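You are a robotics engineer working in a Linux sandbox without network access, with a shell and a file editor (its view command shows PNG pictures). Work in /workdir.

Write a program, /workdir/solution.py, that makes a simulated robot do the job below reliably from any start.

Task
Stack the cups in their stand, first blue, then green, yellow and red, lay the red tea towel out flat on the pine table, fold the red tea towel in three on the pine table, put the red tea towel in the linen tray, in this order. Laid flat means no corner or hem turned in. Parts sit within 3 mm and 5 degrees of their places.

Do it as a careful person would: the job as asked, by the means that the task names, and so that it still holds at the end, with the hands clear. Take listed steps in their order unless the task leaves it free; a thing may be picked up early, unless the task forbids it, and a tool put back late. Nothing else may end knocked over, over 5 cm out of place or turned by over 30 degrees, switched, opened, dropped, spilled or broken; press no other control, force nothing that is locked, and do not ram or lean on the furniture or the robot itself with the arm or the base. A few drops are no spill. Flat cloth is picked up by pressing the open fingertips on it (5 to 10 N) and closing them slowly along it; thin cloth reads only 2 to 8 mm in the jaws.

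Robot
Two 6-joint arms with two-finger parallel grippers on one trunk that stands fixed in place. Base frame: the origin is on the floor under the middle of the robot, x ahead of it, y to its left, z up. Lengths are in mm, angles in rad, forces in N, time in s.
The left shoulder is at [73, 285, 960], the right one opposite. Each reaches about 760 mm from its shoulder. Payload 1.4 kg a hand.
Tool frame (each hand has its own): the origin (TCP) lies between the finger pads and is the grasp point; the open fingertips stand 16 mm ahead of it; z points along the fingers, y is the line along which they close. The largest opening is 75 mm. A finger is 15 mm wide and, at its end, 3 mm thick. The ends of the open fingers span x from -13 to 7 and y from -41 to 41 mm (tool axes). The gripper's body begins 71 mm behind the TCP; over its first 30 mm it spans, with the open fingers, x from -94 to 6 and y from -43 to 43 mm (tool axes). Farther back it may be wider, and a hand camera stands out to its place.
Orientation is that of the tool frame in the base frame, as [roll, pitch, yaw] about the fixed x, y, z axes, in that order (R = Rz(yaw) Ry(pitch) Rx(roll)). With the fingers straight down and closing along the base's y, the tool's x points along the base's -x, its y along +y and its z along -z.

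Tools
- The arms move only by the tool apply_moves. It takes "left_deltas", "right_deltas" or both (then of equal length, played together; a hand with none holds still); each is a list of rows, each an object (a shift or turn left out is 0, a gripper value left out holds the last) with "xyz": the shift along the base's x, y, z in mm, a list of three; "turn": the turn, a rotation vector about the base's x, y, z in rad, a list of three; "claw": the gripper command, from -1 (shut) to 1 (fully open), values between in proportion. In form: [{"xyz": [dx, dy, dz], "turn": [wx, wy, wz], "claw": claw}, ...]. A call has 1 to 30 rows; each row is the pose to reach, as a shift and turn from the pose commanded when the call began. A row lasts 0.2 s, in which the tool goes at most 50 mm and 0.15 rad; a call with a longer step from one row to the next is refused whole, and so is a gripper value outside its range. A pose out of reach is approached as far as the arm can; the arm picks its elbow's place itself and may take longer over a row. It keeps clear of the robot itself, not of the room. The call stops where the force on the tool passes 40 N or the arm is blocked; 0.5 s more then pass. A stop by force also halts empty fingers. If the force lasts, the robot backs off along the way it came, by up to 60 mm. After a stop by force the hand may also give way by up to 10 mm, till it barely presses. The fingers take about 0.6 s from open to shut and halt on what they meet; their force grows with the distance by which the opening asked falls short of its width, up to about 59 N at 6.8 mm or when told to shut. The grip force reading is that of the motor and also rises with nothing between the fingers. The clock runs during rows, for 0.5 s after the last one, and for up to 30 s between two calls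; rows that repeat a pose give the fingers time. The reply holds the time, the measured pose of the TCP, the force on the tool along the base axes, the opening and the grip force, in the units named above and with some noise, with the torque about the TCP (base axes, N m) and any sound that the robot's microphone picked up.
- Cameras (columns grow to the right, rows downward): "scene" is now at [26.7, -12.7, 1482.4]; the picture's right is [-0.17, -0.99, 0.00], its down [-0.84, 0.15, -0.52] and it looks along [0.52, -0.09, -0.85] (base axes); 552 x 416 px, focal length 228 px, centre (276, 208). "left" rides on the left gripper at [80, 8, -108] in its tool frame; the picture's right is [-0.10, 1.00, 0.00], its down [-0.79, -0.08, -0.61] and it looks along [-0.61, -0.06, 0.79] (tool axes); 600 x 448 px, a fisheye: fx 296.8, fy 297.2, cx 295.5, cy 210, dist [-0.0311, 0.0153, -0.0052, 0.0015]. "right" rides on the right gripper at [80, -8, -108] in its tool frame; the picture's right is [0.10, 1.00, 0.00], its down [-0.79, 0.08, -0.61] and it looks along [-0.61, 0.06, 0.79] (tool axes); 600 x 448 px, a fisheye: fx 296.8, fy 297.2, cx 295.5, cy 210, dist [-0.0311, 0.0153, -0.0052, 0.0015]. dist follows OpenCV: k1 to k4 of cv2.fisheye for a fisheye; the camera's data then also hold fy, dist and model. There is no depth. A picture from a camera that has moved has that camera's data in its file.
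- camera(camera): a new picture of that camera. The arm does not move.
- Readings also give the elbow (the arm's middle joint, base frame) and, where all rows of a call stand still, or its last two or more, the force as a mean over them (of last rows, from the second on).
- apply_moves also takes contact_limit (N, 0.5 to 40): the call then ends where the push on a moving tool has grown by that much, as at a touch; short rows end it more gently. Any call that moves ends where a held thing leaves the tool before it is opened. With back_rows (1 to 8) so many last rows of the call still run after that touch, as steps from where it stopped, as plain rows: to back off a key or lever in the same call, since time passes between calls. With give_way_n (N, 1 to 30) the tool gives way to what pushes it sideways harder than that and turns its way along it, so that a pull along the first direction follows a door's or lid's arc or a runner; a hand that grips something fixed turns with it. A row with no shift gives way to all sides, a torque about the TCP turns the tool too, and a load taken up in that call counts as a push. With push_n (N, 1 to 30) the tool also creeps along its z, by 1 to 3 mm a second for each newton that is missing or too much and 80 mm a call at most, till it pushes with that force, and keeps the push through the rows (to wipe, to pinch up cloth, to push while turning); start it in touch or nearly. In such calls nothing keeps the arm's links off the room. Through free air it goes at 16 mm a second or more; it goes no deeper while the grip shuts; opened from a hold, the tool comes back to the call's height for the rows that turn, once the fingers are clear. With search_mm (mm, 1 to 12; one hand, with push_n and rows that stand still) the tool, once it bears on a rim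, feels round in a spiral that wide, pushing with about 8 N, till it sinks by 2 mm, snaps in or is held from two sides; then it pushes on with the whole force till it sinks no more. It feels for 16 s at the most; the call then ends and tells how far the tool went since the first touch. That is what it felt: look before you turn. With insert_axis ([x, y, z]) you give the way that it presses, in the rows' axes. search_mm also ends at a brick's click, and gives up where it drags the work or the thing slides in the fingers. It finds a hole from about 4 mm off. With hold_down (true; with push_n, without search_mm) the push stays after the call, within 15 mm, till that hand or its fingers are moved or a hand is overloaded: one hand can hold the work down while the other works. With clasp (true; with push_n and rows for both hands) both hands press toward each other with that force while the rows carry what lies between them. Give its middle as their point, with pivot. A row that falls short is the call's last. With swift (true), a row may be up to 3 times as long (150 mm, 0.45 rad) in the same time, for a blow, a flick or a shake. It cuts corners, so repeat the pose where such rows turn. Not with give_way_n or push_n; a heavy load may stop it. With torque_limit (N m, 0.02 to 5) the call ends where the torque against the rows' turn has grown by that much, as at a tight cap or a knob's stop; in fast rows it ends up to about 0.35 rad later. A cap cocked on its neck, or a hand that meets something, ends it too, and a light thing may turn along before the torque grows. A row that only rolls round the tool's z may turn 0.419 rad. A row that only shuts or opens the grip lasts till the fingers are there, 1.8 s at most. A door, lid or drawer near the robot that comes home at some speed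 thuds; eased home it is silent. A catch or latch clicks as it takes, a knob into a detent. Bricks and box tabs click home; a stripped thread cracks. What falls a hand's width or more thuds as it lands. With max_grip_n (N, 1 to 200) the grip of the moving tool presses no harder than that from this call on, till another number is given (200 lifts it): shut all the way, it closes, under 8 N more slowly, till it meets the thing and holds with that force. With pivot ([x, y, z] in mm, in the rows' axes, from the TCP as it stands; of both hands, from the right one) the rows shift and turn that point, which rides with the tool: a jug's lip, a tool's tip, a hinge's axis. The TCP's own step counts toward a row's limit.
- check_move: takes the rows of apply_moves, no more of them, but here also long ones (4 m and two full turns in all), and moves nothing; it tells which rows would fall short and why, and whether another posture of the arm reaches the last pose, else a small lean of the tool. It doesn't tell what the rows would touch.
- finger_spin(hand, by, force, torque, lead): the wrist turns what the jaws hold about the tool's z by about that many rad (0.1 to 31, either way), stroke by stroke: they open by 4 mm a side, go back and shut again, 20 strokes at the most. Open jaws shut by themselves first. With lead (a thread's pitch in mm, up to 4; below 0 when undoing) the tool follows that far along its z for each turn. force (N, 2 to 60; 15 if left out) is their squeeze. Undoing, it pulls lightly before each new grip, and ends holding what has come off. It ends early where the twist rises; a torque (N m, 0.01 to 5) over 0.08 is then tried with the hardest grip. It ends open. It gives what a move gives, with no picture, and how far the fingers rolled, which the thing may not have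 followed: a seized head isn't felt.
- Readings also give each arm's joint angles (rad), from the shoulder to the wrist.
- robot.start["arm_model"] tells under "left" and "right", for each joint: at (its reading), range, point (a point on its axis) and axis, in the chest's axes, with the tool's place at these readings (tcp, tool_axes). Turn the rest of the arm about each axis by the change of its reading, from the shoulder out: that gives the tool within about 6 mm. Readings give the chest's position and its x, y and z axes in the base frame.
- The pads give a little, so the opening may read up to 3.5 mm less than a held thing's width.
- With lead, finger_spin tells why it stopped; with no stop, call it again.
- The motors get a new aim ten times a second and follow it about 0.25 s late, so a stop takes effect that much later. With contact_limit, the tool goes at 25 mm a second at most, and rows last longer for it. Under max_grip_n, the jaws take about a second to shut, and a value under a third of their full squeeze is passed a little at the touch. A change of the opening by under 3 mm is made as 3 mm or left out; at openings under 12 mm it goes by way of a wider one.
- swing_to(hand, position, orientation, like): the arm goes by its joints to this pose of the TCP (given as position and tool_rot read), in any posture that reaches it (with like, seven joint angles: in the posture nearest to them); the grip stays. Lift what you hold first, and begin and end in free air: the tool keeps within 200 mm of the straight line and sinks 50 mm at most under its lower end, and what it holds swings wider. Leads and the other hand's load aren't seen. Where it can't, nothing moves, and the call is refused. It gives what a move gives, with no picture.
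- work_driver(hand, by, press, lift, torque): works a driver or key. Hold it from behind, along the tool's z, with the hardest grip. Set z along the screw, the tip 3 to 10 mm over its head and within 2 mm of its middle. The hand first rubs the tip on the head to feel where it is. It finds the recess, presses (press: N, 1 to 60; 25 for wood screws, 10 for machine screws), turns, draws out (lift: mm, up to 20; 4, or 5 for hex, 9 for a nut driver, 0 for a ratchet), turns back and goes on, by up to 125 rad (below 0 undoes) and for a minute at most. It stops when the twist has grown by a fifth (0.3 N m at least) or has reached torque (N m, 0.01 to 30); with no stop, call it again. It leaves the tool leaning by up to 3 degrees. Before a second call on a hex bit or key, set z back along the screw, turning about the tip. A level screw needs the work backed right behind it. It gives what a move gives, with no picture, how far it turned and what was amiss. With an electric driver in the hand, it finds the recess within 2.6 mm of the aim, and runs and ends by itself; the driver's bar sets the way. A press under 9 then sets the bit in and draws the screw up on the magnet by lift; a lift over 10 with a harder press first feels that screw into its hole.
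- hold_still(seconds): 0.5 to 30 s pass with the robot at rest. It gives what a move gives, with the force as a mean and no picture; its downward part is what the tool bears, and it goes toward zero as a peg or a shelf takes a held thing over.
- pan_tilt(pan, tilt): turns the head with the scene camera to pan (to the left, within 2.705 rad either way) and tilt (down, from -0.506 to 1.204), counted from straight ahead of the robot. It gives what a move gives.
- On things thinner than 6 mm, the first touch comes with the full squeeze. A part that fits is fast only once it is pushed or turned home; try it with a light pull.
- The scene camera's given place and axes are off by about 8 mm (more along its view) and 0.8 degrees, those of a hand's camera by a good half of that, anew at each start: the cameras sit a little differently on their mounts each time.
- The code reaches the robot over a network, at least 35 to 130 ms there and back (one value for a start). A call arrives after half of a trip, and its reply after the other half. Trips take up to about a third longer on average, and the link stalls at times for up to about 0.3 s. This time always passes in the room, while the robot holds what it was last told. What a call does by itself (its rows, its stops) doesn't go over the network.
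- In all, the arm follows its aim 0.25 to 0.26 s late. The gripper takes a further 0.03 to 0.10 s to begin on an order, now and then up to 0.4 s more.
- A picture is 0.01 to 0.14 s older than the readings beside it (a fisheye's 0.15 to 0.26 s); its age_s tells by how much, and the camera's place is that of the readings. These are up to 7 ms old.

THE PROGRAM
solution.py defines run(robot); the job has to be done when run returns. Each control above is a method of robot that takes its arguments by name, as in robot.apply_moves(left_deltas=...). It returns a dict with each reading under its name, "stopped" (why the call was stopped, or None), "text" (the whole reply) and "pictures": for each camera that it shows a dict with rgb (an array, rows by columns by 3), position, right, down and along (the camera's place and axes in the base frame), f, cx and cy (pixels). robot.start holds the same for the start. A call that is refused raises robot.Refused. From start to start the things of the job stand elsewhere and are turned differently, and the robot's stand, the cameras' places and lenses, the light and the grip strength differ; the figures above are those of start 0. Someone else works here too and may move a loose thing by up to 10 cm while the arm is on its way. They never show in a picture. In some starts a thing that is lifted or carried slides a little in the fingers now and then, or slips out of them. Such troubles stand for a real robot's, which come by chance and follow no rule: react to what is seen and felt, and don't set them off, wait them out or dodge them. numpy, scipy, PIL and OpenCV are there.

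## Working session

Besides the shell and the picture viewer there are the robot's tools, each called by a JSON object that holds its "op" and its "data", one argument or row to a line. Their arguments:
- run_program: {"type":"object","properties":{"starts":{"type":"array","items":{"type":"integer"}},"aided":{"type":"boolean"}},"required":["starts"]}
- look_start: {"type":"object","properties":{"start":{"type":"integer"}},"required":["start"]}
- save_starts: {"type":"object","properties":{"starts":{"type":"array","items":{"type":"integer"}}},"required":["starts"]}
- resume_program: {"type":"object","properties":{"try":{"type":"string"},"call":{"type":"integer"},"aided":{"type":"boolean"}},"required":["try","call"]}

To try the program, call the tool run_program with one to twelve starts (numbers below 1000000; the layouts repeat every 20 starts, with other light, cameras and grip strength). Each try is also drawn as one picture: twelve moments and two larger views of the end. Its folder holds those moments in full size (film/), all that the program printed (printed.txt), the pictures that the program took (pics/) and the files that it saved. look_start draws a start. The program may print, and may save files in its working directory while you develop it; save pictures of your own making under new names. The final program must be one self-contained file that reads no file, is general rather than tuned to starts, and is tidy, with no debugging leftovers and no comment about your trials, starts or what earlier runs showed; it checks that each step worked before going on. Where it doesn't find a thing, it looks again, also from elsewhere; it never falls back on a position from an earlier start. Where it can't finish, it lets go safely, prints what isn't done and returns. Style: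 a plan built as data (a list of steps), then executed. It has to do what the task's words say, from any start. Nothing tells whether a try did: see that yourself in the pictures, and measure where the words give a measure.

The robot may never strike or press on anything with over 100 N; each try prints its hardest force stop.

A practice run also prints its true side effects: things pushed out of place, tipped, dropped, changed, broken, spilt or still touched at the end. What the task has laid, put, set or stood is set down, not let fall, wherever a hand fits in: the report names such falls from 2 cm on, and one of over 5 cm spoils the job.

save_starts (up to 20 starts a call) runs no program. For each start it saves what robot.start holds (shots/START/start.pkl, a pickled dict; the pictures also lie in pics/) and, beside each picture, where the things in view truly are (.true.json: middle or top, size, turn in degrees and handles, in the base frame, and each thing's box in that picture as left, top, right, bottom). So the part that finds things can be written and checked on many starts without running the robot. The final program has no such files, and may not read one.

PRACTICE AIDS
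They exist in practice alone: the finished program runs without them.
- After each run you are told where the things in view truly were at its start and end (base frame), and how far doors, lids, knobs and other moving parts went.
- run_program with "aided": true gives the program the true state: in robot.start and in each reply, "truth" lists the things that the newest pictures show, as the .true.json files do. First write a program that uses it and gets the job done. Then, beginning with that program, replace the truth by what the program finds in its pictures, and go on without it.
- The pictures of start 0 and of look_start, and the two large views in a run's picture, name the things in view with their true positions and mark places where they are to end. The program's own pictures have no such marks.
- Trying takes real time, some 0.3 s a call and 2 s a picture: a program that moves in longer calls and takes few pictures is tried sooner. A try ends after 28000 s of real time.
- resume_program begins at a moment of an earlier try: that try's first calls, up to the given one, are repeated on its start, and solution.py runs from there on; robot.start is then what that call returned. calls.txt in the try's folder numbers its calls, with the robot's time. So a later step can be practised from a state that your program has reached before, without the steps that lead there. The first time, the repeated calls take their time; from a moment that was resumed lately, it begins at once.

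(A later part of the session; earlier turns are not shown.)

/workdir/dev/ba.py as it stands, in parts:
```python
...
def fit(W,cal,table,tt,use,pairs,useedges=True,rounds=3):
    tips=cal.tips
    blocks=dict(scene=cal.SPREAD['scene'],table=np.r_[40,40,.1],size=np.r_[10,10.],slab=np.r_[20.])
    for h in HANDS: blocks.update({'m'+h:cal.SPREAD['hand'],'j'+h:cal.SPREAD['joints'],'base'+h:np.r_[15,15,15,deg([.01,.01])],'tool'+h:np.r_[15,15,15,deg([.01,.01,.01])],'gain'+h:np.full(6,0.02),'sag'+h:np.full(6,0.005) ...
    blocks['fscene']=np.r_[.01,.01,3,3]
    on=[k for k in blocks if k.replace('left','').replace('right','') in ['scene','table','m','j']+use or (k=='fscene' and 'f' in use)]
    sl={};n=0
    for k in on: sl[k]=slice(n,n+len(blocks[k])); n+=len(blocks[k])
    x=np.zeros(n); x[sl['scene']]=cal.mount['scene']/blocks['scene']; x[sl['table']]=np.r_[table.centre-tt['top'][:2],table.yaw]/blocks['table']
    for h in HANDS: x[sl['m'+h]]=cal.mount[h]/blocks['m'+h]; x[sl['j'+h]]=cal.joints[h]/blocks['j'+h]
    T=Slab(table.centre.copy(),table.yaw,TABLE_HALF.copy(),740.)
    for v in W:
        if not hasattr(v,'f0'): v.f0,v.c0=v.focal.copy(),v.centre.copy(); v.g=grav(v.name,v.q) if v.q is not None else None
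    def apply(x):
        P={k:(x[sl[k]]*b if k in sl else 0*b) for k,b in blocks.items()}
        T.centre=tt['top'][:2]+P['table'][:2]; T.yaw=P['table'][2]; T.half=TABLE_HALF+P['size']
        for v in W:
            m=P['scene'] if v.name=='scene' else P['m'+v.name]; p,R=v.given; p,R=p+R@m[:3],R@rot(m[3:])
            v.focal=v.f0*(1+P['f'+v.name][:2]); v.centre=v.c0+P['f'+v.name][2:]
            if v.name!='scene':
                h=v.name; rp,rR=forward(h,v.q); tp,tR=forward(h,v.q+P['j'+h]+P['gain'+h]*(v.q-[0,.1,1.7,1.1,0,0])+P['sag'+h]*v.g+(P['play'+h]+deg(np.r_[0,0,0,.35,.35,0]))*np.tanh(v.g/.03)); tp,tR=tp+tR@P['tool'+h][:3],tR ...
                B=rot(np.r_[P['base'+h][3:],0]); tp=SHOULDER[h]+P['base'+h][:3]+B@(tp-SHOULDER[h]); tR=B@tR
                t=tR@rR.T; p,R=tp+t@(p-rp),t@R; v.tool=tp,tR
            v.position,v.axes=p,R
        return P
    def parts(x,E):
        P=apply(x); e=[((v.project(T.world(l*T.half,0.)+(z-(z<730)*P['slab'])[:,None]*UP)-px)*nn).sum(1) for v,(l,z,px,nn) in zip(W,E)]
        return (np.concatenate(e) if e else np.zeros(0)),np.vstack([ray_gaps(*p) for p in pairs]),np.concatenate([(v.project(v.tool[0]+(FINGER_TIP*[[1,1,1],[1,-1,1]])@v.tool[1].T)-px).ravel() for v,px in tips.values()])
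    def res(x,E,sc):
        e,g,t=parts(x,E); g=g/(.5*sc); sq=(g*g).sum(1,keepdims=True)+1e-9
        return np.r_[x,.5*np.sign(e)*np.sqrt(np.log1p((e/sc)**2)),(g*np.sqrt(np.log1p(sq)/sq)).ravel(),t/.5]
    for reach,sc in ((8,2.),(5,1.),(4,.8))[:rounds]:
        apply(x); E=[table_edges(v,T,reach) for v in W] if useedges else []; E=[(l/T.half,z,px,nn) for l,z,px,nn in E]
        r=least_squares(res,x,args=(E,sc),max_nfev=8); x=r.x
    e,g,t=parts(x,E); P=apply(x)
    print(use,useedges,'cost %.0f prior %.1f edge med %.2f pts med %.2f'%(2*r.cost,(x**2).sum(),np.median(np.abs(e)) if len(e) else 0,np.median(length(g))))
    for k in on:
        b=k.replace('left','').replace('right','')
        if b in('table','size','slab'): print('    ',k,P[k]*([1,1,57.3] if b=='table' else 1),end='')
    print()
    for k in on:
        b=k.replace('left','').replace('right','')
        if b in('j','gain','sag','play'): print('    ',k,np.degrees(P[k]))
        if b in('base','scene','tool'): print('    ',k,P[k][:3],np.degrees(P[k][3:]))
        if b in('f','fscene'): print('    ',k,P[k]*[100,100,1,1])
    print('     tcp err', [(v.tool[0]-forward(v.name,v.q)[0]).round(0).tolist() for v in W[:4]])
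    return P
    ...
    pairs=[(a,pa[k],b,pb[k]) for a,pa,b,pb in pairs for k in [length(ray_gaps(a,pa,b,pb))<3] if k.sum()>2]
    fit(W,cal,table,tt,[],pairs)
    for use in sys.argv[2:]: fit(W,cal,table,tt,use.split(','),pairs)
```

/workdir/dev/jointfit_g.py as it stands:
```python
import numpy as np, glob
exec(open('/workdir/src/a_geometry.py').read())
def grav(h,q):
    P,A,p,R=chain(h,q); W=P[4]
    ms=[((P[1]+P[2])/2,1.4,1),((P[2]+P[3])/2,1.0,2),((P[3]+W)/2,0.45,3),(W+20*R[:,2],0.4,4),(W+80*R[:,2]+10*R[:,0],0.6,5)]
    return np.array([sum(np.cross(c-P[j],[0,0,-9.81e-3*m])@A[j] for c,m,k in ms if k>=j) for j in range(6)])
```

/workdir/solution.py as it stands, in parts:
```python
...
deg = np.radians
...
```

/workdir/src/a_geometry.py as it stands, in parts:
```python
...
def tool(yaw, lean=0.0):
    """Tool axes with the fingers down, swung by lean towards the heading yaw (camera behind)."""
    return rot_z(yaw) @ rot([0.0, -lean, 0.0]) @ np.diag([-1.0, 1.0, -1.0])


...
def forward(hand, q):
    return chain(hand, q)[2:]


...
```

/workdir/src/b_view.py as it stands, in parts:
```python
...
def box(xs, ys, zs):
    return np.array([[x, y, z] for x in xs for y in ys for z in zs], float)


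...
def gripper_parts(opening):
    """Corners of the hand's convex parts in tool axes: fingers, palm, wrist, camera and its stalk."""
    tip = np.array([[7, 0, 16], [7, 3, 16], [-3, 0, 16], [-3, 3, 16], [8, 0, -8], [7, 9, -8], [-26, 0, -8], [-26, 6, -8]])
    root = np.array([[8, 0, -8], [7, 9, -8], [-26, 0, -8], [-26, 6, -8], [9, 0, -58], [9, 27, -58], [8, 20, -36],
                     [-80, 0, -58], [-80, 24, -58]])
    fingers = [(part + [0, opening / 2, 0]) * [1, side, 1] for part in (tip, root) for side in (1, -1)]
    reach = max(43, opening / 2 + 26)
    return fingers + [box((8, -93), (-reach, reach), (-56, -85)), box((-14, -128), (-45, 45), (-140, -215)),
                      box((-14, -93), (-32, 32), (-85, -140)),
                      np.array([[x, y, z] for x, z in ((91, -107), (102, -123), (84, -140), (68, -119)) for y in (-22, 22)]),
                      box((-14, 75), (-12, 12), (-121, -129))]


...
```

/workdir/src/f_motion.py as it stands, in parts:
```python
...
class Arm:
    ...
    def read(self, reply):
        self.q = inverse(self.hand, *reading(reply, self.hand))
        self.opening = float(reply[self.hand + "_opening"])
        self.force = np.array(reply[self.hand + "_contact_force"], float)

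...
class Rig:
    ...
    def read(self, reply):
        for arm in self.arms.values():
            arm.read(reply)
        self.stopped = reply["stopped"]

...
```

View /workdir/view/m.png

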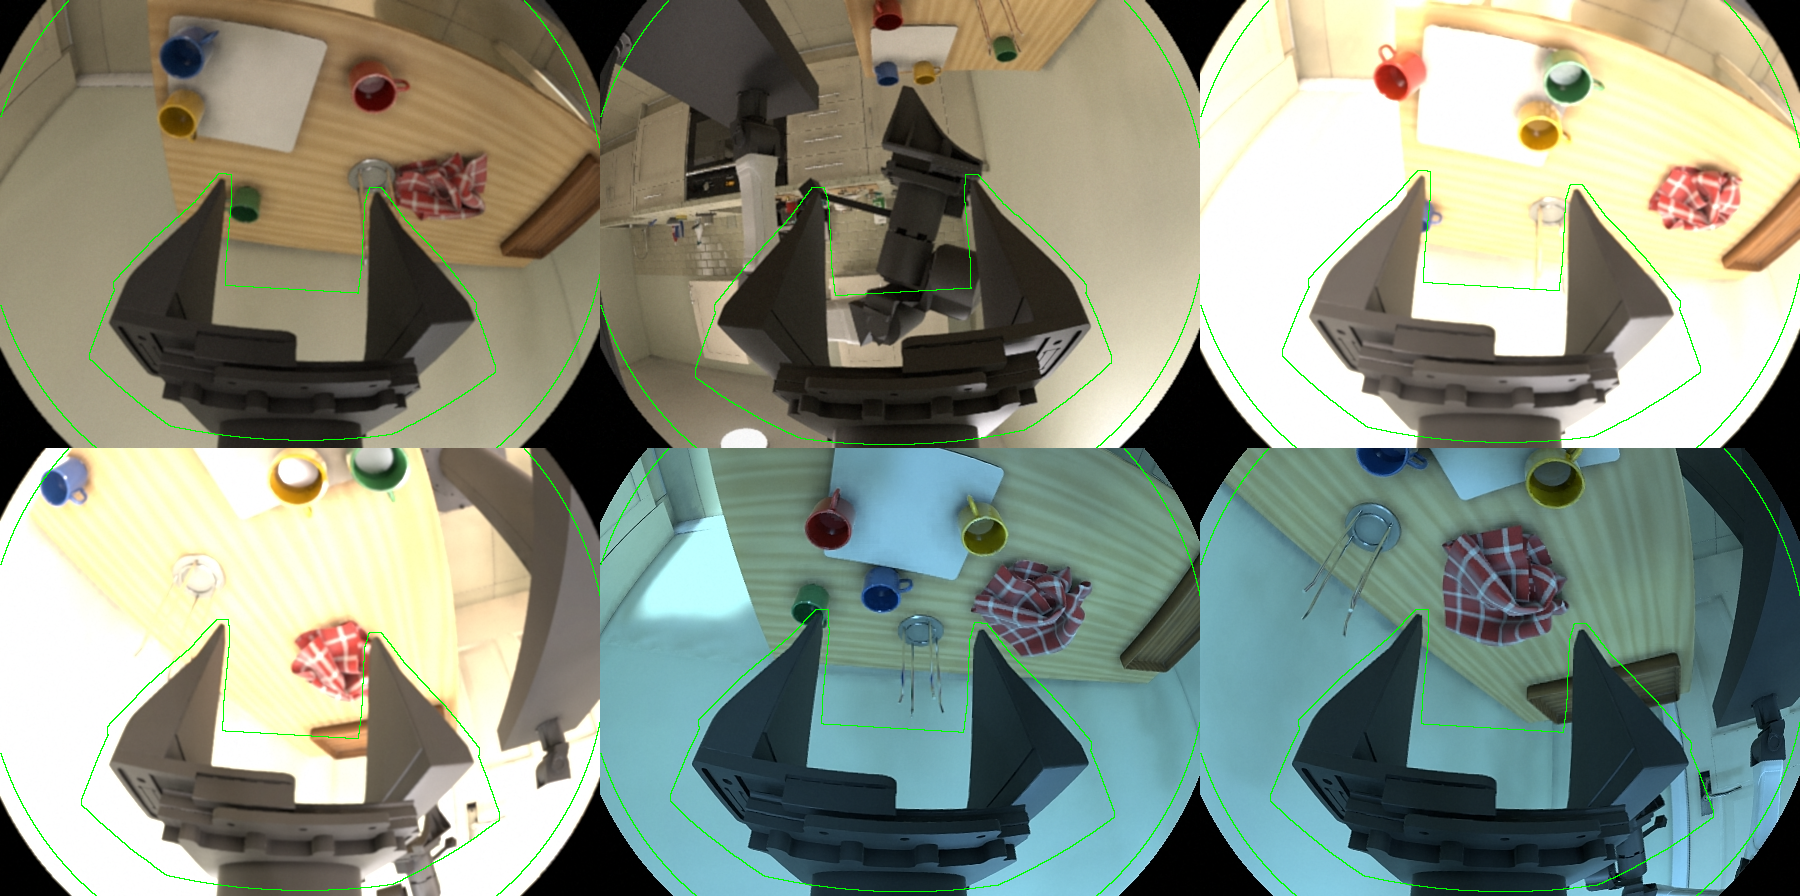

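```bash
cd /workdir; python3 - <<'EOF'
s=open('src/b_view.py').read()
s=s.replace("[-80, 0, -58], [-80, 24, -58]])","[-92, 0, -54], [-92, 24, -54]])").replace("[9, 0, -58], [9, 27, -58], [8, 20, -36]","[9, 0, -66], [9, 27, -58], [8, 20, -36]")
s=s.replace('''    reach = max(43, opening / 2 + 26)
    return fingers + [box((8, -93), (-reach, reach), (-56, -85)),''','''    return fingers + [box((6, -94), (-45, 45), (-66, -88)),''')
open('src/b_view.py','w').write(s)
s=open('dev/ba.py').read()
s=s.replace("deg(np.r_[0,0,0,.35,.35,0]))*np.tanh(v.g/.03))","0)*np.tanh(v.g/.03)-WRIST_PLAY*np.tanh(v.q/.08))")
s=s.replace("'j'+h:cal.SPREAD['joints']","'j'+h:deg(np.full(6,8.)) if 'wide' in use else cal.SPREAD['joints']")
s=s.replace("np.r_[40,40,.1]","np.r_[40,40,.1]*(1e-3 if 'fix' in use else 1)")
s=s.replace("x[sl['table']]=np.r_[table.centre-tt['top'][:2],table.yaw]/blocks['table']","x[sl['table']]=np.r_[table.centre-tt['top'][:2],table.yaw]/np.r_[40,40,.1]")
s=s.replace("    def apply(x):\n","    fixw=[1]\n    def apply(x):\n").replace("*(1e-3 if 'fix' in use else 1)","")
s=s.replace("return np.r_[x,.5*","return np.r_[x,x[sl['table']]*(100 if 'fix' in use else 0),.5*").replace("max_nfev=8","max_nfev=15")
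s=s.replace("    fit(W,cal,table,tt,[],pairs)\n","")
s=s.replace("print('     tcp err', [(v.tool[0]-forward(v.name,v.q)[0]).round(0).tolist() for v in W[:4]])","print('     tcp err', [(v.tool[0]-forward(v.name,v.q)[0]).round(0).tolist() for v in W[:6]])")
open('dev/ba.py','w').write(s)
EOF
export OMP_NUM_THREADS=1 OPENBLAS_NUM_THREADS=1; A="none wide wide,fix base,fix wide,base,fix"; (python3 dev/ba.py 009_start2 $A > /tmp/a2 & python3 dev/ba.py 009_start5 $A > /tmp/a5; wait;  python3 dev/ba.py 009_start3 $A > /tmp/a3) 2>&1 | tail -3; (cat /tmp/a2; echo; cat /tmp/a5; echo; cat /tmp/a3) | grep -v scene
```

```text
['none'] True cost 745 prior 26.5 edge med 0.30 pts med 0.34
     table [ -3.36 -11.51  -1.32]
     jleft [-0.86  0.66 -2.3   0.48 -1.07  1.81]
     jright [-1.33  0.01 -1.02  2.55 -0.22 -3.91]
     tcp err [[8.0, -4.0, 8.0], [-8.0, -9.0, 4.0], [8.0, -8.0, 10.0], [-5.0, -13.0, 1.0], [8.0, -7.0, 8.0], [-3.0, -12.0, 4.0]]
['wide'] True cost 736 prior 18.3 edge med 0.30 pts med 0.34
     table [ -3.32 -11.57  -1.35]
     jleft [-0.88  0.74 -2.42  0.55 -1.07  1.82]
     jright [-1.35  0.03 -1.06  2.59 -0.21 -3.93]
     tcp err [[8.0, -4.0, 8.0], [-8.0, -9.0, 4.0], [8.0, -8.0, 10.0], [-5.0, -13.0, 1.0], [8.0, -7.0, 8.0], [-3.0, -12.0, 4.0]]
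['wide', 'fix'] True cost 1000 prior 13.7 edge med 0.46 pts med 0.46
     table [-0.88 -1.83 -0.18]
     jleft [ 0.26  0.29 -2.09  0.87 -1.09  1.82]
     jright [-0.21  1.79 -3.34  3.12 -0.23 -4.14]
     tcp err [[5.0, 0.0, 8.0], [1.0, -5.0, 8.0], [6.0, 0.0, 10.0], [4.0, -5.0, 3.0], [6.0, -0.0, 8.0], [4.0, -5.0, 5.0]]
['base', 'fix'] True cost 726 prior 20.3 edge med 0.29 pts med 0.33
     table [-0.05 -0.01 -0.01]
     jleft [ 0.53  0.63 -0.76 -0.98 -1.01  1.85]
     baseleft [-4.39 -0.42  8.01] [ 0. -0.]
     jright [-0.04  0.11 -1.5   2.94 -0.23 -3.92]
     baseright [ 9.35  1.7  -1.71] [-0. -0.]
     tcp err [[3.0, 2.0, 10.0], [3.0, -2.0, 4.0], [2.0, 2.0, 12.0], [6.0, -2.0, 1.0], [5.0, 1.0, 9.0], [6.0, -3.0, 4.0]]
['wide', 'base', 'fix'] True cost 720 prior 15.2 edge med 0.31 pts med 0.33
     table [-0.04 -0.01 -0.01]
     jleft [ 0.54  0.67 -0.91 -0.86 -1.01  1.85]
     baseleft [-4.53 -0.54  7.66] [ 0. -0.]
     jright [-0.03  0.19 -1.83  3.21 -0.22 -3.95]
     baseright [ 9.26  1.74 -2.83] [-0. -0.]
     tcp err [[3.0, 2.0, 10.0], [3.0, -2.0, 4.0], [2.0, 2.0, 12.0], [6.0, -2.0, 0.0], [5.0, 1.0, 9.0], [6.0, -2.0, 4.0]]

['none'] True cost 852 prior 58.3 edge med 0.28 pts med 0.36
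     table [-9.57 18.33  2.47]
     jleft [ 2.    0.84 -1.28  6.64  1.87  2.36]
     jright [ 2.44  0.34 -1.62  0.44 -0.65  1.11]
     tcp err [[-25.0, 12.0, 2.0], [5.0, 8.0, 6.0], [-18.0, 21.0, -13.0], [5.0, 17.0, 8.0], [-20.0, 20.0, -1.0], [3.0, 12.0, 6.0]]
['wide'] True cost 832 prior 38.8 edge med 0.29 pts med 0.34
     table [-9.57 18.46  2.51]
     jleft [ 2.03  0.88 -1.35  6.71  1.86  2.36]
     jright [ 2.48  0.41 -1.71  0.49 -0.66  1.11]
     tcp err [[-25.0, 12.0, 2.0], [5.0, 9.0, 6.0], [-18.0, 21.0, -13.0], [5.0, 17.0, 8.0], [-20.0, 21.0, -0.0], [3.0, 12.0, 6.0]]
['wide', 'fix'] True cost 1085 prior 20.6 edge med 0.44 pts med 0.48
     table [-0.38  0.64  0.19]
     jleft [ 0.83  3.85 -4.88  6.36  2.33  2.72]
     jright [ 0.13  0.53 -2.02  0.79 -0.68  1.08]
     tcp err [[-7.0, 12.0, 7.0], [4.0, -2.0, 7.0], [-1.0, 15.0, -8.0], [6.0, -0.0, 8.0], [-2.0, 14.0, -0.0], [5.0, -2.0, 6.0]]
['base', 'fix'] True cost 768 prior 44.2 edge med 0.26 pts med 0.32
     table [-0.09  0.04  0.01]
     jleft [-0.38  0.92 -1.77  7.06  1.9   2.39]
     baseleft [24.28 -2.71 -1.68] [ 0. -0.]
     jright [-0.15  0.49  1.04 -2.13 -0.74  1.21]
     baseright [-0.41  1.68 15.46] [ 0. -0.]
     tcp err [[1.0, 1.0, 2.0], [5.0, -1.0, 9.0], [7.0, 2.0, -13.0], [3.0, -1.0, 10.0], [4.0, 5.0, -0.0], [4.0, -2.0, 9.0]]
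['wide', 'base', 'fix'] True cost 754 prior 33.1 edge med 0.26 pts med 0.32
     table [-0.09  0.04  0.01]
     jleft [-0.39  1.07 -2.62  7.8   1.9   2.41]
     baseleft [24.16 -2.68 -4.87] [ 0. -0.]
     jright [-0.15  0.44  1.27 -2.32 -0.74  1.22]
     baseright [-0.31  1.6  16.24] [-0. -0.]
     tcp err [[1.0, 1.0, 2.0], [4.0, -1.0, 9.0], [8.0, 2.0, -13.0], [2.0, -1.0, 10.0], [4.0, 5.0, -1.0], [4.0, -2.0, 9.0]]

['none'] True cost 678 prior 18.8 edge med 0.42 pts med 0.59
     table [ -6.14 -12.84  -1.55]
     jleft [-1.34 -0.12 -0.85 -0.05  0.44  0.31]
     jright [-0.81 -0.58  0.19  2.57 -3.54 -2.12]
     tcp err [[4.0, -3.0, 5.0], [-14.0, -14.0, 1.0], [4.0, -8.0, 7.0], [-10.0, -18.0, -4.0], [3.0, -6.0, 5.0], [-9.0, -18.0, 1.0]]
['wide'] True cost 672 prior 12.2 edge med 0.44 pts med 0.59
     table [ -6.2  -13.12  -1.59]
     jleft [-1.38 -0.07 -0.9  -0.03  0.44  0.31]
     jright [-0.85 -0.56  0.16  2.67 -3.55 -2.11]
     tcp err [[4.0, -3.0, 5.0], [-14.0, -14.0, 1.0], [4.0, -8.0, 7.0], [-11.0, -18.0, -4.0], [3.0, -6.0, 5.0], [-9.0, -18.0, 1.0]]
['wide', 'fix'] True cost 768 prior 15.4 edge med 0.46 pts med 0.65
     table [ 0.28 -0.57 -0.05]
     jleft [ 0.19 -0.19 -0.82  0.07  0.43  0.34]
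     jright [ 0.95  4.08 -5.26  4.38 -3.88 -1.7 ]
     tcp err [[2.0, 3.0, 5.0], [4.0, -9.0, 8.0], [3.0, 3.0, 7.0], [8.0, -6.0, -3.0], [4.0, 3.0, 5.0], [7.0, -7.0, 1.0]]
['base', 'fix'] True cost 662 prior 18.6 edge med 0.43 pts med 0.51
     table [-0.06  0.01 -0.02]
     jleft [ 0.27  0.01  1.27 -2.2   0.54  0.33]
     baseleft [-1.49 -1.15 11.63] [ 0. -0.]
     jright [ 0.44  0.09 -0.24  2.58 -3.56 -2.42]
     baseright [13.47  5.66  4.88] [ 0. -0.]
     tcp err [[3.0, 3.0, 6.0], [2.0, -4.0, 5.0], [1.0, 3.0, 9.0], [5.0, -3.0, -0.0], [3.0, 3.0, 6.0], [6.0, -5.0, 4.0]]
['wide', 'base', 'fix'] True cost 657 prior 16.9 edge med 0.43 pts med 0.51
     table [-0.06  0.01 -0.01]
     jleft [ 0.26 -0.12  1.81 -2.64  0.55  0.33]
     baseleft [-1.24 -0.99 13.27] [ 0. -0.]
     jright [ 0.54  1.24 -4.88  6.69 -3.61 -2.2 ]
     baseright [ 12.5    4.77 -10.53] [-0. -0.]
     tcp err [[2.0, 3.0, 6.0], [2.0, -4.0, 6.0], [-0.0, 3.0, 8.0], [9.0, -4.0, -2.0], [3.0, 3.0, 6.0], [7.0, -6.0, 3.0]]
```

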